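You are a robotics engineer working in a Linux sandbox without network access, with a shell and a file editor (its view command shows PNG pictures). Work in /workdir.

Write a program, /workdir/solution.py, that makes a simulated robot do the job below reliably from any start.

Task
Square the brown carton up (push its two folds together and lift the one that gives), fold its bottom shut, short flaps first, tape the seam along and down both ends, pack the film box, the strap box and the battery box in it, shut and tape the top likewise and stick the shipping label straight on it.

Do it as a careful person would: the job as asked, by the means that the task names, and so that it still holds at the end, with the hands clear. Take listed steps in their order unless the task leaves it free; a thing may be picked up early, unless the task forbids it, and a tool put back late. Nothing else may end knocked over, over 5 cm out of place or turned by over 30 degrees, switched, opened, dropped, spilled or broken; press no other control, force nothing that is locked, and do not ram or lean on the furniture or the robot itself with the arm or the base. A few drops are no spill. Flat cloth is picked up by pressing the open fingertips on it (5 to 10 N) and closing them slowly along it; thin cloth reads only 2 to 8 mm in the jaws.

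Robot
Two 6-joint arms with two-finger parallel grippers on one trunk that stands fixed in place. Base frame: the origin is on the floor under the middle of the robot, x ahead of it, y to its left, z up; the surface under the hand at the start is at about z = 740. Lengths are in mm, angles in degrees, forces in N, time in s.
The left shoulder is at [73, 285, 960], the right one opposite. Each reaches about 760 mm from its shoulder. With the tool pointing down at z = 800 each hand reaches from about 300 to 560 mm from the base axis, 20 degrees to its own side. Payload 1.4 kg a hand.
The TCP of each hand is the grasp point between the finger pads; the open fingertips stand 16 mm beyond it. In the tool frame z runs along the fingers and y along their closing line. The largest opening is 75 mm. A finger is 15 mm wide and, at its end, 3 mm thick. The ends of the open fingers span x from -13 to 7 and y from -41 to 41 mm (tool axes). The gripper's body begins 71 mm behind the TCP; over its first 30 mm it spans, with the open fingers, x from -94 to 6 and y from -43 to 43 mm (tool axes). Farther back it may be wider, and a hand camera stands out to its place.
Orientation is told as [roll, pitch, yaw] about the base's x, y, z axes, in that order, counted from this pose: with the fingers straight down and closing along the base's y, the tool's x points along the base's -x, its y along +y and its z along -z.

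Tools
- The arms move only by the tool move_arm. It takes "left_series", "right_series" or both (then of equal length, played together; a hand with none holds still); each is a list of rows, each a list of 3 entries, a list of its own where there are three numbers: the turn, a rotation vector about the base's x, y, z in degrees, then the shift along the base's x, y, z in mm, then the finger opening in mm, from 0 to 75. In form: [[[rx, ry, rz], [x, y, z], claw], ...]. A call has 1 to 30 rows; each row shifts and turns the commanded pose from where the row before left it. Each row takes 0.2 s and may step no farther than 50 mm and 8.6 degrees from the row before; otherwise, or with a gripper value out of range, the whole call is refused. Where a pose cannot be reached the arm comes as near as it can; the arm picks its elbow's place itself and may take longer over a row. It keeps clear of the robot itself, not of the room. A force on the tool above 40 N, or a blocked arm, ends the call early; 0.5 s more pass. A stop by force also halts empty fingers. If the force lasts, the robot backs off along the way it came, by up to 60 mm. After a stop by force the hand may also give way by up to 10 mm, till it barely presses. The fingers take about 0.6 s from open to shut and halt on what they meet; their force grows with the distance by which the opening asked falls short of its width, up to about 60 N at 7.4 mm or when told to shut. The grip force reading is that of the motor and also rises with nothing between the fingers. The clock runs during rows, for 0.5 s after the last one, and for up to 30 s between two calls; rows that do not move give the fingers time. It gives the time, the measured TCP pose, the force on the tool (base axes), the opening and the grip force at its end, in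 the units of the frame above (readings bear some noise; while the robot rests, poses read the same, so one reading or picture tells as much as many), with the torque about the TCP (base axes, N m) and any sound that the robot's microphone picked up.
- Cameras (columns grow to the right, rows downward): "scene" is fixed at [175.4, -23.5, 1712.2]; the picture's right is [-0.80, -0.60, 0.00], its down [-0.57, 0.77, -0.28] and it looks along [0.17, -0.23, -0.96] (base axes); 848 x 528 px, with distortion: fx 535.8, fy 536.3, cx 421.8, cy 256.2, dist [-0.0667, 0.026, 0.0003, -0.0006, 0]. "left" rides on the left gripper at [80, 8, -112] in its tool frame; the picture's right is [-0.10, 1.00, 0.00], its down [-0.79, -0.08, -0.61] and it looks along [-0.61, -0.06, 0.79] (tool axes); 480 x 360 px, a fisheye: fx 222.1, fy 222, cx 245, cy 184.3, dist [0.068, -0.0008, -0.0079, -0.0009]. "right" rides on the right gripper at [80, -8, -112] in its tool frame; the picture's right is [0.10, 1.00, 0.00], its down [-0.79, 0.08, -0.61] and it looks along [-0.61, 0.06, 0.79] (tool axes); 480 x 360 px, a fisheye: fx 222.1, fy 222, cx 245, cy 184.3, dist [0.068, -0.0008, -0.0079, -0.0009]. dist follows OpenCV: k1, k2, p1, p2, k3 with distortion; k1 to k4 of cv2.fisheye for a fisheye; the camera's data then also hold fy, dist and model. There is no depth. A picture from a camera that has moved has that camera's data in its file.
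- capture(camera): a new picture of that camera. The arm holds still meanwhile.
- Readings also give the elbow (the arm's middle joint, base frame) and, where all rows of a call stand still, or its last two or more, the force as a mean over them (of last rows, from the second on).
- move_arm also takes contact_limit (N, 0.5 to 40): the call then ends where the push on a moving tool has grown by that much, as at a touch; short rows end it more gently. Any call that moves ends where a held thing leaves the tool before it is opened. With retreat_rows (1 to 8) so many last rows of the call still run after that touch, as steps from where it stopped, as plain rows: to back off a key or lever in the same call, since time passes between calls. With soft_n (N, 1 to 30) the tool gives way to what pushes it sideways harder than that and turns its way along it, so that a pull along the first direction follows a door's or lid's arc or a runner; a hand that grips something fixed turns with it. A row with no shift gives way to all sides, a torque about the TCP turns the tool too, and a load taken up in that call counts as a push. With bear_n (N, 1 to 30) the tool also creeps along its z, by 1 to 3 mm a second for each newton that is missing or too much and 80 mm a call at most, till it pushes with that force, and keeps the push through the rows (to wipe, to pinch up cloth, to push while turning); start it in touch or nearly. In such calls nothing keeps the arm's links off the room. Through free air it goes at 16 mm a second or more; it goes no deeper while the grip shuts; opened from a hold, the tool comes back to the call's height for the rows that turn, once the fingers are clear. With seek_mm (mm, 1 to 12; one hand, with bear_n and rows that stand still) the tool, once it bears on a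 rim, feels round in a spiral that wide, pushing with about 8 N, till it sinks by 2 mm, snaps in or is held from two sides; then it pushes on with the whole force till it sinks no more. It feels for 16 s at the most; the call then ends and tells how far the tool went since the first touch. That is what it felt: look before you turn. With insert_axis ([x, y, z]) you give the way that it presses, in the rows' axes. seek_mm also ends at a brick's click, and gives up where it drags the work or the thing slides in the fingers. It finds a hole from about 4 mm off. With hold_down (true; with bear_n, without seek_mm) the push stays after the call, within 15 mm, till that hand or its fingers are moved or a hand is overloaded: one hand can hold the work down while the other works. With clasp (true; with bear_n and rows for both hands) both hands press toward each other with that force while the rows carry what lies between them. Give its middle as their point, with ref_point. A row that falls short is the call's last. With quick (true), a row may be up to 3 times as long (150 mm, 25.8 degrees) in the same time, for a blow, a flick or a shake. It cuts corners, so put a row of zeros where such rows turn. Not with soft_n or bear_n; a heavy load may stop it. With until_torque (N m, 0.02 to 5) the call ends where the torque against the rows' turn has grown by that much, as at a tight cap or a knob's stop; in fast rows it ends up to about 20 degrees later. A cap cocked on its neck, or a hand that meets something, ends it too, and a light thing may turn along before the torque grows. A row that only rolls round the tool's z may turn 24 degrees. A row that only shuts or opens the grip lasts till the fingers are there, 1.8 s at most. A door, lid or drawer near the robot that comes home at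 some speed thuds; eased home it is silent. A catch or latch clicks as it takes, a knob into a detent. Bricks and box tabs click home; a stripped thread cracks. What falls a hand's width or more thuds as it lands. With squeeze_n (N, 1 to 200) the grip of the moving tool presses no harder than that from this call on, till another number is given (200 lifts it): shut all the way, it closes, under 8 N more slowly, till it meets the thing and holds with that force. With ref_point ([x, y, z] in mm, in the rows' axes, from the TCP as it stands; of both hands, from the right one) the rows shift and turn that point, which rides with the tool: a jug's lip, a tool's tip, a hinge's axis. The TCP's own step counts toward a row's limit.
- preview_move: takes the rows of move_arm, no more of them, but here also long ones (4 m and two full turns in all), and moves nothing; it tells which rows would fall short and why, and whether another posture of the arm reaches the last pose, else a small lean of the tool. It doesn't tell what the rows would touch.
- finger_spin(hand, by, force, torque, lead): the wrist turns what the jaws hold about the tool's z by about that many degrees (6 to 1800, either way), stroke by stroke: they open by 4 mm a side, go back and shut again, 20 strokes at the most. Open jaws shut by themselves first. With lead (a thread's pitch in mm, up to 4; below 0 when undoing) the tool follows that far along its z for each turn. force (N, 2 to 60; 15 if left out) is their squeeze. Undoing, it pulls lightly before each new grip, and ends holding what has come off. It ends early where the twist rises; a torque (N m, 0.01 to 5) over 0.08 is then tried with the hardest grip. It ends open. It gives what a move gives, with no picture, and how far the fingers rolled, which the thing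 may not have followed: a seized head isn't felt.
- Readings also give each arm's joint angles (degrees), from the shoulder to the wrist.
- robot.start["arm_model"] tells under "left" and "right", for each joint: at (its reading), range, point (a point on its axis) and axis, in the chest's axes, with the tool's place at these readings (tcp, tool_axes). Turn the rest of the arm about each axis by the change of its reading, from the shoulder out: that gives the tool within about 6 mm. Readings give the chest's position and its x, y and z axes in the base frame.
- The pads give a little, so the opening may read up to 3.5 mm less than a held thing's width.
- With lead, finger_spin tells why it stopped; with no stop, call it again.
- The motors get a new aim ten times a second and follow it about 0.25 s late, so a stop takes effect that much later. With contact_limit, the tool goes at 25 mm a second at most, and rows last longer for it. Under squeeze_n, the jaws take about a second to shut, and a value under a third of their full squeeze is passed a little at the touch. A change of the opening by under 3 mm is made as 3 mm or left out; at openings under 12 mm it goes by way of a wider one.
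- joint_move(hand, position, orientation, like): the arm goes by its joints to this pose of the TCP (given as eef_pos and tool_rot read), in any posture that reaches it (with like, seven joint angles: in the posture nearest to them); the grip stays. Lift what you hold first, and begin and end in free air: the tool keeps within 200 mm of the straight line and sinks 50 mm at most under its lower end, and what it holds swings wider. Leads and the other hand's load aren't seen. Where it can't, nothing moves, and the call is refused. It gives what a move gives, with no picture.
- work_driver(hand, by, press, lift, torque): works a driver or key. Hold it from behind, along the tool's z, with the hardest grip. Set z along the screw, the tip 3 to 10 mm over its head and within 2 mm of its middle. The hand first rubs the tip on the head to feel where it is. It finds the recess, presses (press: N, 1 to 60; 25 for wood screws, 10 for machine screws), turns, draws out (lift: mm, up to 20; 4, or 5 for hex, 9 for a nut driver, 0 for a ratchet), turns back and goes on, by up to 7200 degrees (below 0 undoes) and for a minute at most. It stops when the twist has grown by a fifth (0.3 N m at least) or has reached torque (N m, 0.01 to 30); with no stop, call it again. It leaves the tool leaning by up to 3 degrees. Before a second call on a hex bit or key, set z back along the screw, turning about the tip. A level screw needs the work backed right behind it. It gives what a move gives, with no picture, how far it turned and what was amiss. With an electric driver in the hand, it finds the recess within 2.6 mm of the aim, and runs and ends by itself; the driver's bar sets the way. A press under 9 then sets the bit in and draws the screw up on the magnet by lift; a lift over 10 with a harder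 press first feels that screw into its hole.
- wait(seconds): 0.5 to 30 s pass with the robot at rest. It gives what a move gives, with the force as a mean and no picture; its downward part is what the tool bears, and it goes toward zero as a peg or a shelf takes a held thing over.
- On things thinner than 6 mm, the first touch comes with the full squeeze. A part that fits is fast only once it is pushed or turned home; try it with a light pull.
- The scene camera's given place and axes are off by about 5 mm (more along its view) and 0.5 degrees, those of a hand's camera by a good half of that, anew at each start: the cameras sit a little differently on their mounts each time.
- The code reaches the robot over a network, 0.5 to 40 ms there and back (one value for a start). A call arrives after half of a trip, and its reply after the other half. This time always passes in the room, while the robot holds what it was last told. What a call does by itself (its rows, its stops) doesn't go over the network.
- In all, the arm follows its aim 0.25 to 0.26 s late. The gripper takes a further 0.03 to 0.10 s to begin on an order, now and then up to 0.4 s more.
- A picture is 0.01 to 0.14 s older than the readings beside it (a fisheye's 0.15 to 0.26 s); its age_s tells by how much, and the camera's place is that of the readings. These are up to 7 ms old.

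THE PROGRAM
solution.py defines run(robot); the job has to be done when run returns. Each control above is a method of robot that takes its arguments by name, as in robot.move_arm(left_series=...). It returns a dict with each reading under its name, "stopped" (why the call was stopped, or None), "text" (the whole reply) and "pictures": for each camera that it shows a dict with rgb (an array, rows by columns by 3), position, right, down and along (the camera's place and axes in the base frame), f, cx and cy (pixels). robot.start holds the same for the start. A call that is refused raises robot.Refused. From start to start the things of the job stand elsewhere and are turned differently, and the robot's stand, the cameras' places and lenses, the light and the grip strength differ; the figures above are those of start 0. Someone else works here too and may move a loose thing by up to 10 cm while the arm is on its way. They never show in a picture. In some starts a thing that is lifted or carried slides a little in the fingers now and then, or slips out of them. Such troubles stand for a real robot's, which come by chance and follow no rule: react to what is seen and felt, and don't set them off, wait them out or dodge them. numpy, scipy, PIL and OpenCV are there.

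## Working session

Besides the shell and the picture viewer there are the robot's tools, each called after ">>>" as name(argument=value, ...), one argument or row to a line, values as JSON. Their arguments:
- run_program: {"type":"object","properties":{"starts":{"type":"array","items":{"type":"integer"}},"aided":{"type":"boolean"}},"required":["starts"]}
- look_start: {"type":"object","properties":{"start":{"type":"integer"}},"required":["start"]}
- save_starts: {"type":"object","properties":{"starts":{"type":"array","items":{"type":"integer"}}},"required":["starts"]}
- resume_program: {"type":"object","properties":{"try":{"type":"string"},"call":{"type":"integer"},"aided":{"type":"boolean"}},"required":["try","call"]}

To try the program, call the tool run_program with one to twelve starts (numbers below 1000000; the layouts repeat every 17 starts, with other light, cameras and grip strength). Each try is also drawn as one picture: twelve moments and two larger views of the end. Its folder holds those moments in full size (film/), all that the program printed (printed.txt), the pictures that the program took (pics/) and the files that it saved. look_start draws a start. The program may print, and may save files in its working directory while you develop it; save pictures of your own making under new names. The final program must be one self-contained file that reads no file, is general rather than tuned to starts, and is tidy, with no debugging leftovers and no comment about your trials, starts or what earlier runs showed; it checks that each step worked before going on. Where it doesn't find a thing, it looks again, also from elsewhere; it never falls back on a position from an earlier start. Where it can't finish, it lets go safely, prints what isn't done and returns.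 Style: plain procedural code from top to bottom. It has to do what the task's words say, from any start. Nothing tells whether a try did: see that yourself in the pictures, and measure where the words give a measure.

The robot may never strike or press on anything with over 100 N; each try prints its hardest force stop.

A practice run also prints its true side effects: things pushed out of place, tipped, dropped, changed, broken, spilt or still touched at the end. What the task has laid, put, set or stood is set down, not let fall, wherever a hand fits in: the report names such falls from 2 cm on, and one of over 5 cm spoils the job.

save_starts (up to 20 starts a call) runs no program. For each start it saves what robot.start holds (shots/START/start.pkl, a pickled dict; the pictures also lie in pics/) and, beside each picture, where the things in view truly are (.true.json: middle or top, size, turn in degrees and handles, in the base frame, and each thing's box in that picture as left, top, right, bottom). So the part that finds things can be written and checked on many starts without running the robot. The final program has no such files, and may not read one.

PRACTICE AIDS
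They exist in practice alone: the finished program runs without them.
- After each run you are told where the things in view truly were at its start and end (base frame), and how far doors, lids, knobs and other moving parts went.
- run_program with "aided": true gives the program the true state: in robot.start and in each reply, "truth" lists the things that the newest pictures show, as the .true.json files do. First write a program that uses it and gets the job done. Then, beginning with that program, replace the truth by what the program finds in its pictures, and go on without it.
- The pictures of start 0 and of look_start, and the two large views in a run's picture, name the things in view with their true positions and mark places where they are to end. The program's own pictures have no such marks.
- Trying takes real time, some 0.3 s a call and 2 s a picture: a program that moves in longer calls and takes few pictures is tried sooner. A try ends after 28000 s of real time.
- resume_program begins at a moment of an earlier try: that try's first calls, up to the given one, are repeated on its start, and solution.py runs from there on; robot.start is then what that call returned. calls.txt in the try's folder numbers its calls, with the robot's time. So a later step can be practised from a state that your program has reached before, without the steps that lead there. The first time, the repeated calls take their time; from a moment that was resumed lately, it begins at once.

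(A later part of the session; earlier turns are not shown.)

```bash
cd /workdir; cat w/dev.py; cat w/st.py; cat w/clear.py; cat w/sol_tape_ok.py; cat w/last.sh; cat w/dry.py
```

```text
from core import *
import pickle,os,sys,time
from lib import project,rays,onplane,topview,crop,I
np.set_printoptions(precision=1,suppress=True,linewidth=200)
ST='/workdir/w/st2/'
os.makedirs(ST,exist_ok=True)
def _key(): return [S.reply['time'],S.reply['left_eef_pos'][0],S.reply['right_eef_pos'][1]]
DRY=False
def save():
    if not DRY: pickle.dump({k:v for k,v in S.__dict__.items() if k not in('robot','reply','hook','k','first')},open(ST+'%s_%s_%s.pkl'%tuple(_key()),'wb'))
def init(robot):
    sys.stdout=open('log.txt','w',buffering=1)
    start_arms(robot);S.hook=save;S.k=0;S.truth={t['name']:t for t in robot.start.get('truth',[])};S.look=vec(450,-150,850)
    if S.reply['time']>0:
        d,_,f=min((np.abs((np.array([float(x) for x in f[:-4].split('_')])-_key())*[2,1,1]).max(),-os.path.getmtime(ST+f),f) for f in os.listdir(ST))
        if d<3: S.__dict__.update(pickle.load(open(ST+f,'rb')))
        else: print('NO STATE',d)
def force(h): return np.array(S.reply[h+'_wrist_force'])
def show(*hs,tag=''):
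    for h in hs or HANDS:
        p,R=pose(h);a=S.aim[h]
        print(f"{tag} t={S.reply['time']:.1f} {h[0]} tip{I(p+16*R[:,2])} err{I(p+16*R[:,2]-a[0]-16*a[1][:,2])} {I(turn_of(R@a[1].T))} F{I(force(h))} w{width(h)} q{I(joints(h))}")
def snap(cam='scene'):
    r=S.robot.capture(camera=cam);S.truth={t['name']:t for t in r.get('truth',[])}
    if not DRY and not getattr(S,'first',None) is S.robot:
        S.first=S.robot;pickle.dump(dict(start=S.robot.start,truth=r.get('truth',[]),pic=r['pictures'][cam]),open('/workdir/w/laststart.pkl','wb'));os.system('cp /workdir/w/laststart.pkl /workdir/w/starts/%d.pkl'%S.robot.start['time'])
    return r['pictures'][cam]
def shot(name,r=250,cam='scene',c=None):
    S.k+=1;name=f's{S.k:02d}_{name}';pic=snap(cam)
    if cam=='scene': crop(pic,S.look if c is None else c,r,name)
    else: cv2.imwrite(name+'.png',cv2.resize(pic['rgb'][:,:,::-1],(400,300),interpolation=cv2.INTER_AREA))
    return pic
def truth(*keys):
    for n,t in sorted(S.truth.items()):
        if any(k in n for k in keys): print('   ',n.replace('brown carton','C'),*[f'{k[0]}={t[k]}' for k in('centre','yaw','tilt','now','foot_top_z') if k in t])
def ang(tag=''):
    s=''
    for n,t in sorted(S.truth.items()):
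        if 'now' in t and (abs(t['now'])>1): s+=' '+''.join(w[:2] for w in n.split()[2:])+f"={t['now']:.0f}"
    t=S.truth.get('brown carton')
    print('   ang',tag,s,(I(t['centre']),t['yaw'],t['tilt']) if t else '')
def walls():
    """centre and yaw of the carton from the truth"""
    T={n[13:]:t for n,t in S.truth.items() if n.startswith('brown carton')}
    for a,b in (('left wall','right wall'),('left bottom flap','right bottom flap'),('left top flap','right top flap')):
        if a in T and b in T:
            if 'wall' in a: l,r=vec(*T[a]['centre']),vec(*T[b]['centre'])
            else: l,r=vec(*T[a]['pivot']),vec(*T[b]['pivot'])
            d=l-r;d*=np.sign(d[1]);c=(l+r)/2;yaw=atan(-d[0],d[1]);print('carton',I(c),round(yaw))
            return c,yaw
    print('no walls')
PARK=dict(left=at((300,200,980),rpy(0,-20)),right=at((300,-450,980),rpy(0,-20)))
def park(*hs): move(speed=40,turn=8,swing=True,**{h:PARK[h] for h in hs or HANDS})
from dev import *
# ---------------- tape gun
GUN_LEAN=15
def gun_point(u,v,ug=-60):
    return vec((u-ug)*cos(GUN_LEAN),-(v+17),(u-ug)*sin(GUN_LEAN))
ROLLER=gun_point(138,-48)
def gripR(yaw):
    u=Rz(yaw)@vec(1,0,0);return frame(-UP*cos(GUN_LEAN)+u*sin(GUN_LEAN),x=u)
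def takegun(g,yaw=10):
    p=vec(g[0],g[1],769)+Rz(yaw)@vec(-60,-17,0)
    d=next(d for d in range(0,40) if min(ik('right',p+vec(0,0,k),gripR(yaw+d))[1] for k in (0,70))>1.5)
    R=gripR(yaw+d);print('turn',d);S.gun=(p,R)
    move(swing=True,speed=40,turn=8,right=at(p+110*UP,R,claw=75))
    move(speed=15,right=at(p,R),rest=1);show('right')
    grip(4,right=0);grip(3,right=0);show('right')
    S.load['right']=(5,gun_point(18,-3))
    move(speed=15,right=at(p+130*UP,R),rest=1);show('right')
def gunR(t,psi):
    u=-(cos(psi)*t+sin(psi)*UP);v=-sin(psi)*t+cos(psi)*UP;w=np.cross(u,v)
    return frame(-w*cos(GUN_LEAN)+u*sin(GUN_LEAN),x=u)
def gun(P,t,psi,F=(0,0,0)): return at(P,gunR(t,psi),ROLLER,F)
def showgun(tag=''):
    p,R=pose('right');u=R@vec(cos(GUN_LEAN),0,sin(GUN_LEAN));v=-R[:,1]
    print(tag,f"t={S.reply['time']:.1f} roller",I(p+R@ROLLER),'psi',round(atan(-u[2],v[2])),'F',I(force('right')),'T',S.reply['right_torque'],'w',width('right'),I(joints('right')),[l for l in S.reply['text'].split('\n') if 'sound' in l or 'hear' in l])
from clear import capsules,clearance
def gap(): return clearance(capsules('left',joints('left'),width('left')),capsules('right',joints('right'),22,GUN_LEAN))
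def arch(W,zt,right):
    """left-hand pose on the carton that keeps farthest from the right arm"""
    RC=capsules('right',ik('right',*right[:2])[0],22,GUN_LEAN);best=[]
    for lean in (20,30,40,50):
      for head in (-70,-50,-30):
        for x,y in ((0,40),(-40,50),(-50,85)):
            R=rpy(0,-lean,head);w=[ik('left',*tip(W(x,y,dz),R)[:2]) for dz in(0,40)]
            if min(k[1] for k in w)>5: best.append((clearance(capsules('left',w[0][0],0),RC),lean,head,x,y))
    print('arch',max(best));return max(best)[1:]
from core import *
def capsules(h,q,claw=40,gunal=None):
    P,ax,p,R=links(h,q);T=lambda *a:p+R@vec(*a)
    e,k=P[2],P[3];f=unit(k-e);up=np.cross(f,ax[1]);bend=e+55*up+30*f
    C=[(P[0],P[1],60,'base'),(P[1],e,48,'upper'),(e,bend,48,'elbow'),(bend,k,42,'fore'),(k,P[4],45,'wrist'),(P[4],T(-44,0,-110),40,'neck'),
       (T(-75,-25,-88),T(-75,25,-88),22,'body'),(T(-12,-25,-88),T(-12,25,-88),22,'body'),(T(-44,-25,-90),T(-44,25,-90),25,'body'),(T(0,0,-130),T(80,0,-112),16,'cam')]
    C+=[(T(-15,s*(claw/2+8),-65),T(-3,s*(claw/2+2),10),10,'finger') for s in (1,-1)]
    if gunal is not None:
        G=lambda u,v:T((u+60)*cos(gunal),-(v+17),(u+60)*sin(gunal))
        C+=[(G(-145,-17),G(-20,-17),18,'handle'),(G(37,8),G(37,8),58,'roll'),(G(80,-30),G(125,-32),30,'head')]
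    return C
def clearance(A,B):
    best=(1e9,)
    t=np.linspace(0,1,9)[:,None]
    for a in A:
        pa=a[0]+t*(a[1]-a[0])
        for b in B:
            pb=b[0]+t*(b[1]-b[0]);d=np.linalg.norm(pa[:,None]-pb[None],axis=2).min()-a[2]-b[2]
            if d<best[0]: best=(round(d),a[3],b[3])
    return best
import sys; sys.path.insert(0,'/workdir/w')
from st import *
def run(robot):
    init(robot);snap()
    c,yaw=walls();c=c+vec(2,0,0);S.look=c+vec(0,40,60);Z=Rz(yaw);o=c*[1,1,0];zh=919
    W=lambda x,y,z:o+Z@vec(x,y,zh+z)
    park('right')
    takegun((564,-516))
    RL=rpy(0,-42,yaw-78)
    move(swing=True,left=tip(W(0,45,100),RL,claw=75))
    move(speed=15,left=tip(W(0,45,50),RL))
    move(speed=8,left=[tip(W(0,45,25),RL,(0,0,-6),70),tip(W(0,45,10),RL,(0,0,-9),55)],rest=2);show('left');snap();ang()
    t=Z@vec(0,1,0)
    move(swing=True,right=gun(W(0,-190,60),t,105))
    move(speed=15,right=gun(W(0,-150,-45),t,115));showgun()
    move(speed=8,right=[gun(W(0,-126,-52),t,115),gun(W(0,-126,-52),t,115,6*t)],rest=2);showgun();print(gap())
    move(speed=8,right=[gun(W(0,-126,-10),t,115,6*t+UP),gun(W(0,-122,10),t,110,3*t+UP),gun(W(0,-112,22),t,105,t+UP)],rest=1);showgun()
    move(speed=8,right=[gun(W(0,-95,12),t,95,t-4*UP),gun(W(0,0,12.5),t,80,t-5*UP)],rest=1);showgun();print(gap());shot('a');ang()
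    move(speed=15,left=shifted('left',vec(0,15,25)))
    move(speed=25,left=shifted('left',vec(-20,120,60)))
    move(swing=True,left=at((330,420,1130),rpy(0,-60,15),claw=0))
    t2=Rz(8)@t
    move(speed=8,right=[gun(W(0,60,12.5),t,60,t-5*UP),gun(W(0,105,12.5),t2,35,t-4*UP)],rest=1);showgun();shot('b');ang()
    move(speed=8,right=[gun(W(0,150,14),t2,20,t),gun(W(0,150,-20),t2,10),gun(W(0,145,-40),t2,8)],rest=1);showgun();shot('c');ang()
    lean,head,x,y=arch(W,zh,gun(W(0,126,-45),t2,8));R=rpy(0,-lean,head)
    move(swing=True,left=tip(W(x,y,170),rpy(0,-70,head)));show('left');print(gap())
    move(speed=20,left=tip(W(x,y,30),R));show('left');print(gap())
    move(speed=10,left=tip(W(x,y,0),R,-9*UP),rest=1);show('left');print(gap());shot('d');ang()
    save()
    move(speed=8,left=tip(W(x,y,0),R,-9*UP+2*t),right=gun(W(0,126,-35),t2,8,-5*t),rest=2);showgun();show('left');print(gap());snap();ang()
    move(speed=6,right=gun(W(0,126,-55),t2,8,-5*t-UP),rest=2);showgun();shot('e');ang()
    move(speed=8,right=gun(W(0,140,-55),t2,8),rest=1);showgun()
    move(speed=20,left=[tip(W(x,y,30),R),tip(W(x,y,170),rpy(0,-70,head))])
    move(swing=True,left=at((330,420,1130),rpy(0,-60,15),claw=0))
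    for psi in (25,40,55): move(speed=8,right=gun(W(0,145,-75),t2,psi),rest=1);showgun()
    move(speed=15,right=[gun(W(0,170,-35),t2,60),gun(W(0,150,100),t2,90)]);showgun()
    move(swing=True,right=gun(W(0,-250,100),t,100))
    move(swing=True,left=at(W(-20,170,90),rpy(0,-35,-70),claw=75));shot('l',cam='left');ang()
#!/bin/bash
# usage: last.sh [cols scale glob...]
d=$(ls -d /workdir/runs/* | tail -1); echo $d; cut -c1-${W:-230} $d/log.txt | tail -${N:-80}
if [ -n "$1" ]; then rm -f /workdir/w/a.png; c=$1; s=$2; shift 2; cd $d; python3 /workdir/w/mont.py /workdir/w/a.png $c $s $(ls $@); fi
"""dry run of solution.py on an ideal robot: finds crashes and unreachable poses. usage: dry.py [run_dir for start state]"""
import sys,os,pickle,runpy,glob,json;sys.path.insert(0,'/workdir/w')
import dev;from dev import *
from lib import R2rpy,loadpic
os.makedirs('/tmp/dry',exist_ok=True);os.chdir('/tmp/dry')
st=pickle.load(open('/workdir/w/starts/%s.pkl'%sys.argv[1] if len(sys.argv)>1 else '/workdir/w/laststart.pkl','rb'))
class Robot:
    Refused=ValueError
    def __init__(s): s.start=st['start'];s.r=dict(s.start);s.P=None;s.rows=0
    def rep(s): return dict(s.r,stopped=None,text='',truth=st['truth'])
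    def move_arm(s,**k):
        for h in HANDS:
            if h+'_series' in k:
                rows=k[h+'_series'];assert 0<len(rows)<=30
                for a,b,c in rows: assert np.linalg.norm(a)<=8.6 and np.linalg.norm(b)<=50 and 0<=c<=75,(a,b,c)
                p,R=S.aim[h][:2];q=ik(h,p,R)[0];s.r[h+'_eef_pos']=p.tolist();s.r[h+'_tool_rot']=R2rpy(R).tolist();s.r[h+'_width']=rows[-1][2];s.r[h+'_joint angles']=np.insert(q,2,0).tolist()
        s.r['time']+=.5+.2*len(rows);return s.rep()
    def wait(s,seconds): return s.rep()
    def capture(s,camera): return dict(s.rep(),pictures={camera:st['pic']})
dev.save=lambda:None;dev.DRY=True
out=sys.stdout
try: runpy.run_path('/workdir/solution.py')['run'](Robot())
finally: sys.stdout=out;os.system("grep -E 'UNREACH|NO STATE' log.txt | head -20")
print('dry ok')
```

```bash
cd /workdir; cat w/stages.py; echo -------; cat runs/021_start15/solution.py; echo -------; cat runs/034_start15/solution.py; echo ------; cat runs/038_start15/solution.py
```

```text
from lib import *
PARK=dict(left=(A(300,200,980),rpy2R([0,-20,0])),right=(A(300,-450,980),rpy2R([0,-20,0])))
def flatpose():
    t=G.truth['brown carton inside'];Z=Rz(t['yaw']+90);return A(*t['top'][:2],740)+Z@A(45,0,0),Z
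def drag(c,Z,c2):
    R=Z@rpy2R([0,-5,0])
    goj(right=tip(c+Z@A(0,-75,60),R),left=PARK['left'],claws=dict(right=75))
    go(v=15,right=tip(c+Z@A(0,-75,-8),R),hold=2)
    R=rpy2R([0,-5,0])
    go(v=15,w=3,right=tip(c2+A(0,-75,-3),R),hold=2)
    go(v=20,right=tip(c2+A(0,-75,60),R))
def square(c,Z,top=145):
    W=lambda x,y,z: c+Z@A(x,y,z)
    RL=Z@rpy2R([-20,-15,0]);RR=Z@rpy2R([7,-15,0])
    goj(left=tip(W(0,130,60),RL),right=tip(W(0,-280,60),RR),claws=dict(left=0,right=0))
    go(v=15,left=tip(W(0,126,-12),RL),right=tip(W(0,-276,-8),RR),hold=2)
    def both(a,F,d=0,tl=-20,tr=7,v=6,up=10,pic=False):
        r=np.radians(a);RL=Z@rpy2R([tl,-15,0]);RR=Z@rpy2R([tr,-15-a/10,0]);Fy,Fz=F*np.cos(np.radians(d)),F*np.sin(np.radians(d))
        go(v=v,w=3,left=push('left',*tip(W(0,113-Fy*.35,1),RL),Z@A(0,-Fy,-8)),right=push('right',*tip(W(0,-113-150*np.cos(r)+Fy*.35,150*np.sin(r)-4+up),RR),Z@A(0,Fy,-Fz)),hold=1)
        if pic: show('left');show('right');shot(f'a{a}');ang()
    both(2,5,up=0);both(2,26,v=12,up=0);both(10,26,4);both(20,16,10,v=10);both(30,12,18);both(45,8,28,-22,5);both(60,6,38,-28,0);both(75,5,45,-36,-5,up=5);both(95,4,45,-38,-10,up=0)
    for a in (75,55,35): both(a,0,0,-36,0,v=12,up=0)
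    shift('right',[0,-30,10]);snap();ang()
    def notch(a,ro,dz,dy=0):
        r=np.radians(a);R=Z@rpy2R([ro,-15,0]);e=R[:,1];d=50*e[2]
        L=W(0,-114-150*np.cos(r)+min(d/np.tan(r),10)+dy,8+150*np.sin(r)-d+dz)
        return tip(L+25*e,R)
    go(right=notch(40,35,25,-30),claws=dict(right=50),hold=1)
    go(v=10,right=[notch(40,35,5,-20),notch(45,35,8,10),notch(60,32,12,15),notch(75,30,12,15),notch(90,30,3,15),notch(102,28,-10,10)],hold=1);show('right');snap();ang()
    go(v=10,left=tip(W(-30,200,100),Z@rpy2R([-40,-15,0])))
    go(left=tip(W(-80,330,150),Z@rpy2R([-20,-15,0])));snap();ang()
    go(v=8,right=[notch(115,25,-12,5),notch(130,20,-12)],hold=1);show('right');snap();ang()
    go(v=8,right=[notch(135,15,-20)],hold=1);show('right');snap();ang();G.robot.wait(seconds=20)
    go(v=10,right=[notch(130,15,5),notch(115,15,10,-5),notch(100,15,15,-10),notch(80,25,25,-25)],hold=2)
    shift('right',[0,-30,40]);snap();ang()
def flapR(Z,phi,a=20):
    F=Z@Ry(phi);return frame(F@Rz(a)@A(1,0,0),y=F@A(0,0,1))
def stand(c,Z,c2,p0=35,p1=80):
    """c: footprint centre of the lying tube, c2: where it is to stand"""
    hg=c+Z@A(-51,0,156);at=lambda hg,Z,phi,m=None:(hg-Z@Ry(phi if m is None else m)@A(54,0,0),flapR(Z,phi))
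    p,R=at(hg,Z,p0,0)
    goj(right=(p-60*R[:,2]+A(0,0,20),R),claws=dict(right=75))
    go(v=15,right=(p+A(0,0,-5),R),hold=1);show('right')
    for w,m,dz in ((40,5,0),(24,15,5),(14,25,8),(0,35,12)): go(right=at(hg+A(0,0,dz),Z,p0,m),claws=dict(right=w),hold=1)
    grip(right=0);show('right');ang()
    E=c2+A(-79,0,0);I3=np.eye(3)
    hinge=lambda al: E+Ry(al)@A(-177,0,156)
    go(v=15,w=4,right=[at(hg+A(0,0,70),Z,55),at(hinge(68)+A(0,0,25),I3,p1)],hold=2);show('right');snap();ang()
    go(v=10,right=[at(hinge(al)+A(0,0,-10),I3,p1) for al in (69,78,88)],hold=2);show('right');snap();ang()
    grip(right=40);shift('right',-70*G.cmd['right'][1][:,2]);goj(**PARK);shot('stood');ang();walls()
def walls():
    T=G.truth;l,r=T.get('brown carton left wall'),T.get('brown carton right wall')
    print('walls',[(n[13:],T[n]['centre']) for n in T if 'wall' in n or n=='brown carton'])
    if l and r:
        l,r=A(*l['centre']),A(*r['centre']);d=l-r;d*=np.sign(d[1])
        return (l+r)/2,Rz(np.degrees(np.arctan2(-d[0],d[1])))
def claspR(h,Z,a,beta=55):
    s=SIDE[h];return Z@Ry(a)@frame(A(0,-s*np.cos(np.radians(beta)),-np.sin(np.radians(beta))),x=[-1,0,0])
def clasp(c,Z,a,out=0,F=0):
    T={}
    for h in H:
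        s=SIDE[h];b,a0=G.cl[h];p,R=tip(c+Z@A(0,s*(116+out-.35*F),0),claspR(h,Z,a0+a,b))
        T[h]=push(h,p,R,Z@A(0,-s*F,0)) if F else (p,R)
    return T
def quarter(c,Z,c2,span=84,F=7):
    """c, c2: centre of the end walls before and after"""
    n=8;path=[(c,Z,0)]
    for k in range(1,n+1):
        p=c+(c2-c)*k/n;Zk=rv(rvec(Z)*(1-k/n));an=np.radians(span*k/n)
        p[2]=max(p[2],740+(126*np.sin(an)+79*np.cos(an) if c[2]<840 else 126*np.cos(an)+79*np.sin(an)))+(25 if k<n else 10)
        path.append((p,Zk,span*k/n))
    G.cl={}
    for h in H:
        m,b,a0=max((min(ik(h,*tip(p+Zk@A(0,SIDE[h]*116,0),claspR(h,Zk,a0+a,b)))[1] for p,Zk,a in path[::2]),b,a0) for b in (45,50,55,60) for a0 in range(-76,-50,2))
        G.cl[h]=(b,a0);print(h,m,b,a0)
    goj(**clasp(c+A(0,0,130),Z,15,50),claws=dict(left=0,right=0))
    go(v=20,**clasp(c+A(0,0,-5),Z,0,30));go(v=8,**clasp(c+A(0,0,-5),Z,0,0,F),hold=2);show('left');show('right');shot('clasp')
    for k in range(1,n+1):
        go(v=15,w=4,**clasp(*path[k],0,F))
        if k in(4,8): show('left');show('right');shot('turn');walls();ang()
    go(v=6,**clasp(c2+A(0,0,-10),np.eye(3),span,0,F),hold=1);show('left');show('right')
    go(v=8,**clasp(c2+A(0,0,-5),np.eye(3),span,25),hold=1)
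    go(v=20,**clasp(c2+A(0,0,30),np.eye(3),span-30,70));shot('stood');ang();walls()

def leanR(h,Z,ro=35,pi=-20): return Z@rpy2R([-SIDE[h]*ro,pi,0])
def foldshort(c,Z,zh):
    """c footprint centre, zh height of the long flaps' hinges"""
    W=lambda x,y,z: c+Z@A(x,y,0)+A(0,0,z-c[2])
    def T(a,r=58,off=6,dz=0,ro=25):
        s,co=np.sin(np.radians(a)),np.cos(np.radians(a))
        return {h:tip(W(0,SIDE[h]*(110-r*s+off*co),zh-4+r*co+off*s+dz),leanR(h,Z,ro)) for h in H}
    goj(**T(-25,100),claws=dict(left=0,right=0))
    go(v=15,**T(-20,62,dz=-8))
    for a in (0,25,50,70,90): go(v=10,**T(a,dz=-8))
    go(v=10,**T(110,55,dz=-15));go(v=10,**T(60,65,dz=5))
    def Q(y,z): return {h:tip(W(-14,SIDE[h]*(110-y),zh+z),leanR(h,Z,8)) for h in H}
    go(**Q(10,40),claws=dict(left=48,right=48),hold=2)
    go(v=10,**Q(10,-40-18),hold=1);show('left');show('right');snap();ang()
    go(**Q(3,-40-18),claws=dict(left=13,right=13),hold=5);G.robot.wait(seconds=5);show('left');show('right');shot('short');ang()
    go(**Q(10,-40-18),claws=dict(left=48,right=48),hold=1)
    go(v=12,**Q(10,40));go(v=15,**T(0,110),claws=dict(left=0,right=0));shot('short2');ang()
def foldlong(c,Z,zh,wait=10):
    W=lambda x,y,z: c+Z@A(x,y,0)+A(0,0,z-c[2])
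    def T(a,r=55,dz=0):
        s,co=np.sin(np.radians(a)),np.cos(np.radians(a))
        return {h:tip(W(-SIDE[h]*(77-r*s+10*co),SIDE[h]*12,zh+r*co+4*s+dz),leanR(h,Z,38,-25)) for h in H}
    go(v=20,**T(-10,120))
    go(v=15,**T(-20,62,dz=-8));shot('long0')
    for a in (0,20,40,60,75,90): go(v=8,**T(a,dz=-12))
    show('left');show('right');shot('long');ang();G.robot.wait(seconds=wait)
    go(v=10,**T(60,55,10));go(v=15,**T(20,110));shot('long2');ang();walls()

# ---------------- tape gun
def gripR(yaw,al):
    u=Rz(yaw)@A(1,0,0);return frame(A(0,0,-1)*np.cos(np.radians(al))+u*np.sin(np.radians(al)),x=u)
def takegun(g,al=30,ug=-60):
    p=A(g[0],g[1],769)+Rz(10)@A(ug,-17,0)
    d=next(d for d in range(0,40) if min(ik('right',p+A(0,0,k),gripR(10+d,al))[1] for k in (0,70))>1.5)
    R=gripR(10+d,al);print('turn',d);G.mem['gun']=dict(p=p,R=R,al=al,ug=138-ug)
    goj(right=(p+A(0,0,110),R),claws=dict(right=75))
    go(v=15,right=(p+A(0,0,-10),R),hold=1);settle('right',p,R,1);show('right')
    grip(4,right=0);grip(3,right=0);show('right')
    go(v=15,right=(p+A(0,0,130),R),hold=1);show('right')
def gun(P,t,psi):
    m=G.mem['gun'];up=A(0,0,1);s,c=np.sin(np.radians(psi)),np.cos(np.radians(psi))
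    u=-(c*t+s*up);v=-s*t+c*up;w=np.cross(u,v);al=np.radians(m['al'])
    return P-m['ug']*u+31*v,frame(-w*np.cos(al)+u*np.sin(al),x=u)
def roller():
    m=G.mem['gun'];p,R=pose('right');al=np.radians(m['al'])
    u=R@A(np.cos(al),0,np.sin(al));w=R@A(np.sin(al),0,-np.cos(al));v=np.cross(w,u)
    return p+m['ug']*u-31*v,np.degrees(np.arctan2(-u[2],v[2]))
def gunF(P,t,psi,F=(0,0,0),flex=True):
    """command that puts the roller at P, bears the gun's weight and presses with F"""
    P=np.array(P,float);p,R=gun(P,t,psi);q,m=ik('right',p,R);F=np.array(F,float)
    if m<0: print('gun unreach',P,psi,q)
    s,c=np.sin(np.radians(psi)),np.cos(np.radians(psi));up=A(0,0,1);u=-(c*t+s*up);v=-s*t+c*up
    W=A(0,0,5.);cm=P-120*u+45*v
    wr=np.r_[F+W,(np.cross(P-p,F)+np.cross(cm-p,W))/1000]
    return fk('right',q+np.degrees(jac('right',q).T@wr/KP)*(1.3 if flex else 1))
def showgun(tag=''):
    P,ps=roller();print(tag,'roller',I(P),'psi',round(ps),'F',I(force('right')),'T',G.r['right_torque'],'w',G.r['right_width'],G.r['stopped'] or '')
-------
import sys; sys.path.insert(0,'/workdir/w')
from stages import *
def run(robot):
    init(robot);G.truth={t['name']:t for t in robot.start['truth']}
    drag(*flatpose(),A(440,-150,740));snap()
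    c,Z=flatpose();G.look=c+A(0,0,80);print(c)
    square(c,Z)
    goj(**PARK);snap()
    c,Z=walls() or (c+A(0,0,75),Z)
    stand(A(c[0],c[1]+10,740),Z,A(450,-150,740))
    c,Z=walls();c[2]=740;G.look=c+A(0,0,150)
    foldshort(c,Z,917)
    c,Z=walls() or (c,Z);c[2]=740
    foldlong(c,Z,917)
-------
import sys; sys.path.insert(0,'/workdir/w')
from dev import *
def foldshort(c,yaw,zh,deep=45):
    Z=Rz(yaw)
    def T(y,z,lean):
        return {h:tip(c*[1,1,0]+Z@vec(-10,SIDE[h]*(110-y),zh+z),rpy(-SIDE[h]*lean,-20,yaw),side=-SIDE[h]*39,claw=75) for h in HANDS}
    def path(*ps): 
        P=[T(*p) for p in ps];return {h:[p[h] for p in P] for h in HANDS}
    move(swing=True,**T(-30,100,25));show()
    move(speed=15,**path((-25,55,25)));show();shot('a')
    move(speed=12,**path((20,48,25),(38,22,20),(38,0,15),(35,-35,12)));show();snap();ang()
    if deep: move(speed=8,**path((8,-deep,10)))
    wait(6);show();shot('b');ang()
    move(speed=15,**path((35,-30,12),(38,10,15),(20,50,20),(-10,100,25)));shot('c');ang()
def run(robot):
    init(robot);snap()
    c,yaw=walls();S.look=c+vec(0,0,30)
    foldshort(c,yaw,913)
    walls();save()
------
import sys; sys.path.insert(0,'/workdir/w')
from dev import *
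def foldlong(c,yaw,zh):
    Z=Rz(yaw);o=c*[1,1,0]
    def T(a,N=0,up=0):
        W={}
        for h,side,y,head,dip in (('left',-1,45,-35,np.interp(a,(15,50),(-12,3))),('right',1,-70,42,np.interp(a,(15,50),(15,12)))):
            s=np.interp(a,(0,85),(45,20) if h=='left' else (25,25))
            e=vec(side*(77-75*sin(a)),y,zh+75*cos(a)+4*sin(a)+up)
            W[h]=at(o+Z@e,rpy(0,dip-90,yaw+head),(7,0,16-s),(0,0,-N),0)
        return W
    move(swing=True,**T(0,up=60))
    move(speed=15,**T(-3,up=10));show();shot('a')
    for a,N in ((0,3),(20,6),(40,8),(60,8),(80,8)):
        move(speed=8,**T(a,N),rest=1);show();snap();ang(a)
    wait(6);shot('b');ang()
    move(speed=12,**T(60,2));move(speed=12,**T(45,up=15));move(**T(45,up=80));shot('c');ang()
def run(robot):
    init(robot);snap()
    c,yaw=walls();S.look=c+vec(0,0,30)
    foldlong(c,yaw,917)
    walls();save()
```

```bash
cd /workdir; cat w/lib.py; cat w/lay.py; cat w/zoom.py; ls shots; ls shots/0 shots/0/* | head -30
```

```text
import numpy as np, cv2, pickle, time
from scipy.spatial.transform import Rotation as Rot, Slerp
np.set_printoptions(precision=1,suppress=True,linewidth=200)
R0=np.diag([-1.,1,-1])
A=lambda *a: np.array(a,float)
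def rv(v): return Rot.from_rotvec(np.radians(v)).as_matrix()
def Rx(a): return rv([a,0,0])
def Ry(a): return rv([0,a,0])
def Rz(a): return rv([0,0,a])
def rvec(R): return np.degrees(Rot.from_matrix(R).as_rotvec())
def rpy2R(a): return Rot.from_euler('xyz',a,degrees=True).as_matrix()@R0
def R2rpy(R): return Rot.from_matrix(R@R0).as_euler('xyz',degrees=True)
def unit(v): v=np.array(v,float); return v/np.linalg.norm(v)
def frame(z,y=None,x=None):
    z=unit(z)
    if y is not None:
        y=np.array(y,float);y=unit(y-z*(y@z));x=np.cross(y,z)
    else:
        x=np.array(x,float);x=unit(x-z*(x@z));y=np.cross(z,x)
    return np.array([x,y,z]).T
class G: pass
H=('left','right')
def init(robot):
    import sys;sys.stdout=open('log.txt','w',buffering=1)
    G.robot=robot;G.r=robot.start;G.cmd={};G.claw={};G.n=0
    for h in H:
        G.cmd[h]=pose(h);G.claw[h]=float(np.clip(G.r[h+'_width'],0,75))
    import os
    if G.r['time']>0:
        k=[G.r['time'],G.r['left_eef_pos'][0],G.r['right_eef_pos'][1]]
        d,_,f=min((np.abs((np.array([float(x) for x in f[:-4].split('_')])-k)*[2,1,1]).max(),-os.path.getmtime('/workdir/w/st/'+f),f) for f in os.listdir('/workdir/w/st'))
        print('nearest state',k,f,d)
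        if d<3: G.cmd,G.claw,G.mem=pickle.load(open('/workdir/w/st/'+f,'rb'))
def key(): return '/workdir/w/st/%s_%s_%s.pkl'%(round(G.r['time'],1),G.r['left_eef_pos'][0],G.r['right_eef_pos'][1])
G.mem={}
def save(): pickle.dump((G.cmd,G.claw,G.mem),open(key(),'wb'))
def pose(h): return np.array(G.r[h+'_eef_pos']),rpy2R(G.r[h+'_tool_rot'])
def force(h): return np.array(G.r[h+'_wrist_force'])
def q6(h): return np.array(G.r[h+'_joint angles'])[[0,1,3,4,5,6]]
def I(v): return '['+' '.join(str(int(round(x))) for x in v)+']'
def tip(p,R): return (np.array(p,float)-16*R[:,2],R)
def show(h,tag=''):
    p,R=pose(h);c,C=G.cmd[h]
    print(f"{tag} t={G.r['time']:.1f} {h[0]} tip{I(p+16*R[:,2])} err{I(p-c)} {I(rvec(R@C.T))} F{I(force(h))} f{felt(h)} w{G.r[h+'_width']} q{I(q6(h))}",G.r['stopped'] or '')
def extra():
    return [l for l in G.r['text'].split('\n') if not l.startswith(('left_','right_','chest','time','left joints','right joints','stops so far'))]

# ---------------- kinematics
SIDE={'left':1,'right':-1}
QLO=A(-148,-88,2,-88,2,-118);QHI=A(173,118,175,88,178,118)
WR=A(44,0,166.3);L1=264.;L2=np.hypot(245,60);B2=np.degrees(np.arctan2(60,245))
RT=np.array([[0,0,1.],[0,1,0],[-1,0,0]])
def fk(h,q,full=False):
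    s=-SIDE[h];b=A(60,300*SIDE[h],960);Z=Rz(s*q[0])
    sh=b+Z@A(20,0,0);el=sh+Z@Ry(q[1])@A(0,0,L1)
    w4=el+Z@Ry(q[1]+q[2]-90)@A(245,0,60)
    R4=Z@Ry(q[1]+q[2]-90+q[3]);W=w4+R4@A(74,0,0)
    R=R4@Rz(SIDE[h]*(q[4]-90))@Rx(s*q[5])@RT
    if full: return W+R@WR,R,(sh,el,w4,W)
    return W+R@WR,R
def ik(h,p,R):
    """returns q, margin (deg; negative when out of range)"""
    s=-SIDE[h];W=p-R@WR-A(60,300*SIDE[h],960)
    a=np.degrees(np.arctan2(W[1],W[0]));Rl=Rz(-a)@R;d=Rl[:,2]
    ph=np.degrees(np.arcsin(np.clip(d[1],-1,1)));th=np.degrees(np.arctan2(-d[2],d[0]))
    if th<-120: th+=360
    u=np.hypot(W[0],W[1])-20-74*np.cos(np.radians(th));v=W[2]+74*np.sin(np.radians(th))
    D=np.hypot(u,v);c=(L1**2+L2**2-D*D)/(2*L1*L2)
    g=np.degrees(np.arccos(np.clip(c,-1,1)))
    al=np.degrees(np.arccos(np.clip((L1**2+D*D-L2**2)/(2*L1*D),-1,1)))
    q2=np.degrees(np.arctan2(u,v))-al;q3=180-g+B2
    M=(Ry(th)@Rz(ph)).T@Rl@RT.T
    q=A(s*a,q2,q3,th-(q2+q3-90),90+SIDE[h]*ph,s*np.degrees(np.arctan2(M[2,1],M[1,1])))
    return q,min((q-QLO).min(),(QHI-q).min(),(L1+L2-D)*0.8)

# ---------------- motion
def steps(p0,R0_,p1,R1,v,w):
    return max(1,int(np.ceil(max(np.linalg.norm(p1-p0)/v,np.linalg.norm(rvec(R1@R0_.T))/w)-1e-6)))
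def line(p0,R0_,p1,R1,n):
    t=rvec(R1@R0_.T)
    return [(p0+(p1-p0)*k/n,rv(t*k/n)@R0_) for k in range(1,n+1)]
def play(paths,claws=None,**kw):
    """paths: hand -> list of (p,R[,claw]) absolute poses, one per row"""
    claws=claws or {}
    n=max(len(v) for v in paths.values())
    for h in claws: G.claw[h]=claws[h]
    for h in paths: paths[h]=list(paths[h])+[paths[h][-1]]*(n-len(paths[h]))
    for i in range(0,n,30):
        args={};seq={}
        for h,P in paths.items():
            p,R=G.cmd[h];rows=[];seq[h]=[(p,R)]
            for w in P[i:i+30]:
                if len(w)>2: G.claw[h]=w[2]
                rows.append([rvec(w[1]@R.T).tolist(),(w[0]-p).tolist(),float(G.claw[h])]);p,R=w[0],w[1];seq[h].append((p,R))
            args[h+'_series']=rows
        G.r=G.robot.move_arm(**args,**kw);G.n+=1
        st=G.r['stopped']
        for h in paths: G.cmd[h]=seq[h][-1]
        if st:
            print('STOP',st)
            import re
            m=re.search(r'row (\d+)',st);k=int(m.group(1)) if m else len(seq[h])-1
            for h in paths:
                k=min(k,len(seq[h])-1);a,b=seq[h][k-1],seq[h][k];d=b[0]-a[0];p,R=pose(h)
                if 'now the measured' in st: G.cmd[h]=(p,R)
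                elif np.linalg.norm(d)>1e-3:
                    t=(p-a[0])@d/(d@d);G.cmd[h]=(a[0]+t*d,rv(rvec(b[1]@a[1].T)*np.clip(t,0,1))@a[1])
                else: G.cmd[h]=a
            save();return False
        save()
        e=extra()
        if e:
            print('NOTE',e)
            if 'out of reach' in G.r['text'] or 'short by' in G.r['text']:
                for h in paths: G.cmd[h]=pose(h)
                return False
    return True
def go(v=30,w=6,hold=0,claws=None,kw={},**T):
    """T: hand=[(p,R),...] waypoints, same count for both hands"""
    T={h:([x] if isinstance(x,tuple) else x) for h,x in T.items()}
    cur={h:G.cmd[h] for h in T};paths={h:[] for h in T}
    for k in range(max(len(x) for x in T.values())):
        nx={}
        for h in T:
            p,R=T[h][min(k,len(T[h])-1)][:2]
            nx[h]=(cur[h][0] if p is None else np.array(p,float),cur[h][1] if R is None else R)
            q,m=ik(h,*nx[h])
            if m<0: print('UNREACH',h,nx[h][0],q,round(m,1))
        n=max(steps(*cur[h],*nx[h],v,w) for h in T)
        for h in T: paths[h]+=line(*cur[h],*nx[h],n)
        cur=nx
    for h in T: paths[h]+=[paths[h][-1]]*hold
    return play(paths,claws,**kw)
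def goj(v=40,w=8,claws=None,**T):
    paths={}
    qs={h:(ik(h,*G.cmd[h])[0],ik(h,np.array(T[h][0],float),T[h][1])) for h in T}
    for h in T:
        if qs[h][1][1]<0: print('UNREACH',h,T[h][0],qs[h][1])
    n=1
    while True:
        ok=True
        for h in T:
            a,b=qs[h][0],qs[h][1][0]
            P=[fk(h,a+(b-a)*k/n) for k in range(1,n)]+[(np.array(T[h][0],float),T[h][1])]
            ok&=all(steps(*x,*y,v,w)==1 for x,y in zip([G.cmd[h]]+P,P));paths[h]=P
        if ok or n>120: break
        n+=1
    return play(paths,claws)
def grip(n=2,kw={},**T): return play({h:[G.cmd[h]]*n for h in T},T,**kw)
def shift(h,d,v=20,**k): return go(v=v,**{h:(G.cmd[h][0]+np.array(d,float),None)},**k)
def snap(cam='scene',name=None):
    r=G.robot.capture(camera=cam);G.n+=1;pic=r['pictures'][cam];G.truth={t['name']:t for t in r.get('truth',[])}
    if name: cv2.imwrite(name+'.png',pic['rgb'][:,:,::-1]);pickle.dump(r,open(name+'.pkl','wb'))
    return pic
def truth(*keys):
    for n,t in sorted(G.truth.items()):
        if any(k in n for k in keys): print('   ',n.replace('brown carton','C'),*[f'{k[0]}={t[k]}' for k in('centre','yaw','tilt','now','foot_top_z') if k in t])

# ---------------- cameras
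def project(pic,P):
    P=np.asarray(P,float);C=(P-pic['position'])@np.array([pic['right'],pic['down'],pic['along']]).T
    x,y,z=C[...,0],C[...,1],C[...,2];k=pic['dist']
    if pic['model']=='fisheye':
        r=np.hypot(x,y)+1e-9;t=np.arctan2(r,z);t2=t*t
        s=t*(1+t2*(k[0]+t2*(k[1]+t2*(k[2]+t2*k[3]))))/r;u,v=x*s,y*s
    else:
        x=x/z;y=y/z;r2=x*x+y*y;s=1+r2*(k[0]+r2*(k[1]+r2*k[4]))
        u=x*s+2*k[2]*x*y+k[3]*(r2+2*x*x);v=y*s+k[2]*(r2+2*y*y)+2*k[3]*x*y
    return np.stack([pic['f']*u+pic['cx'],pic['fy']*v+pic['cy']],-1)
def rays(pic,uv):
    uv=np.asarray(uv,float);sh=uv.shape[:-1];uv=uv.reshape(-1,2)
    x=(uv[:,0]-pic['cx'])/pic['f'];y=(uv[:,1]-pic['cy'])/pic['fy'];k=np.array(pic['dist'],float)
    if pic['model']=='fisheye':
        rd=np.hypot(x,y)+1e-9;t=rd.copy()
        for _ in range(12): t2=t*t;t=rd/(1+t2*(k[0]+t2*(k[1]+t2*(k[2]+t2*k[3]))))
        d=np.stack([x/rd*np.sin(t),y/rd*np.sin(t),np.cos(t)],-1)
    else:
        n=cv2.undistortPoints(np.stack([x,y],-1)[:,None],np.eye(3),k)[:,0];d=np.c_[n,np.ones(len(n))]
    d=d@np.array([pic['right'],pic['down'],pic['along']]);d/=np.linalg.norm(d,axis=1)[:,None]
    return d.reshape(*sh,3)
def onplane(pic,uv,z):
    d=rays(pic,uv);c=np.array(pic['position']);return c+d*((z-c[2])/d[...,2])[...,None]
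def topview(pic,z,x0,x1,y0,y1,s=1.):
    X,Y=np.meshgrid(np.arange(x1,x0,-s),np.arange(y1,y0,-s),indexing='ij')
    uv=project(pic,np.stack([X,Y,np.full(X.shape,float(z))],-1)).astype(np.float32)
    return cv2.remap(pic['rgb'],uv[...,0],uv[...,1],cv2.INTER_CUBIC)
def loadpic(base):
    import json
    p=json.load(open(base+'.json'));p={k:(np.array(v) if isinstance(v,list) else v) for k,v in p.items()}
    p['rgb']=cv2.imread(base+'.png')[:,:,::-1].copy();return p
def crop(pic,c,r,name,s=1.5):
    u,v=project(pic,c);k=int(r*pic['f']/np.linalg.norm(np.array(c)-pic['position']))
    im=cv2.getRectSubPix(np.ascontiguousarray(pic['rgb'][:,:,::-1]),(2*k,2*k),(float(u),float(v)))
    cv2.imwrite(name+'.png',cv2.resize(im,(400,400),interpolation=cv2.INTER_CUBIC))
def shot(name,c=None,r=250,keys=(),cam='scene'):
    G.k=getattr(G,'k',0)+1;name=f's{G.k:02d}_{name}'
    pic=snap(cam)
    if cam=='scene': crop(pic,c if c is not None else G.look,r,name)
    else: cv2.imwrite(name+'.png',cv2.resize(pic['rgb'][:,:,::-1],(400,300),interpolation=cv2.INTER_AREA))
    if keys: print(name);truth(*keys)
    return pic
def ang():
    s=''
    for n,t in sorted(G.truth.items()):
        if 'now' in t and (abs(t['now'])>1): s+=' '+''.join(w[:2] for w in n.split()[2:])+f"={t['now']:.0f}"
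    t=G.truth.get('brown carton')
    print('   ang',s,(t['centre'],t['yaw'],t['tilt']) if t else '')
def jac(h,q):
    p,R=fk(h,q);J=np.zeros((6,6))
    for i in range(6):
        d=np.zeros(6);d[i]=0.01;p2,R2=fk(h,q+d)
        J[:3,i]=(p2-p)/np.radians(0.01)/1000;J[3:,i]=rvec(R2@R.T)/0.01
    return J
KP=A(80,80,80,10,10,10)
def push(h,p,R,F,at=A(0,0,16)):
    """commanded pose under which the tool, standing at p,R, presses with F (N) at the tool point at"""
    q,m=ik(h,p,R);F=np.array(F,float)
    return fk(h,q+np.degrees(jac(h,q).T@np.r_[F,np.cross(R@at/1000,F)]/KP))
def felt(h,at=A(0,0,16)):
    """force that the tool exerts, from the joints' lag"""
    q=q6(h);tau=np.radians(ik(h,*G.cmd[h])[0]-q)*KP;J=jac(h,q);r=pose(h)[1]@at/1000
    Jp=J[:3]+np.cross(J[3:].T,r).T;w=1/A(1.2,1.4,1.4,.2,.2,.2)
    return np.linalg.lstsq(Jp.T*w[:,None],tau*w,rcond=None)[0]
def settle(h,p,R,n=2,**k):
    """correct the command until the reading is at p,R"""
    qd=ik(h,np.array(p,float),R)[0]
    for i in range(n):
        qc=ik(h,*G.cmd[h])[0];go(**{h:fk(h,qc+qd-q6(h))},hold=1,**k)
def campose(h,c,target,up):
    """tool pose that puts the hand camera at c, with target 20 deg above the picture's middle"""
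    s=SIDE[h];al=unit([-0.61,-0.06*s,0.79]);dn=unit([-0.79,-0.08*s,-0.61]);v=unit(al*np.cos(.35)-dn*np.sin(.35))
    R=frame(np.array(target,float)-c,x=up)@frame(v,x=[1,0,0]).T
    return np.array(c,float)-R@A(80,8*s,-112),R
import json,glob,numpy as np
L={}
for s in range(17):
    T={}
    for f in sorted(glob.glob(f'/workdir/shots/{s}/pics/*.true.json')):
        for t in json.load(open(f))['things']: T[t['name']]=t
    L[s]=T
if __name__=='__main__':
    for s,T in L.items():
        g=lambda n:(*map(int,T[n].get('centre',T[n].get('top'))[:2]),int(T[n]['yaw'])) if n in T else None
        print(s,*[f"{k}{g(n)}" for k,n in (('C','brown carton inside'),('F','film box'),('S','strap box'),('B','battery box'),('L','label feeder'),('G','red tape gun'))])
import sys; sys.path.insert(0,'/workdir/w')
from lib import *
import glob
# usage: zoom.py x y z r cols pics...
x,y,z,r=map(float,sys.argv[1:5]);cols=int(sys.argv[5]);ims=[]
for f in sys.argv[6:]:
    pic=loadpic(f[:-4]);c=A(x,y,z);u,v=project(pic,c);k=int(r*pic['f']/np.linalg.norm(c-pic['position']))
    im=cv2.getRectSubPix(np.ascontiguousarray(pic['rgb'][:,:,::-1]),(2*k,2*k),(float(u),float(v)))
    im=cv2.resize(im,(500,500),interpolation=cv2.INTER_CUBIC);im=np.clip((im/255.)**.7*300,0,255).astype(np.uint8)
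    cv2.putText(im,f.split('/')[-1],(3,15),0,.5,(0,255,255),1);ims.append(im)
while len(ims)%cols: ims.append(ims[0]*0)
cv2.imwrite('/workdir/w/a.png',np.vstack([np.hstack(ims[i:i+cols]) for i in range(0,len(ims),cols)]))
0
1
10
11
12
13
14
15
16
2
3
4
5
6
7
8
9
shots/0/start.pkl

shots/0:
pics
start.pkl

shots/0/pics:
000_left.json
000_left.png
000_left.true.json
000_right.json
000_right.png
000_right.true.json
000_scene.json
000_scene.png
000_scene.true.json
```

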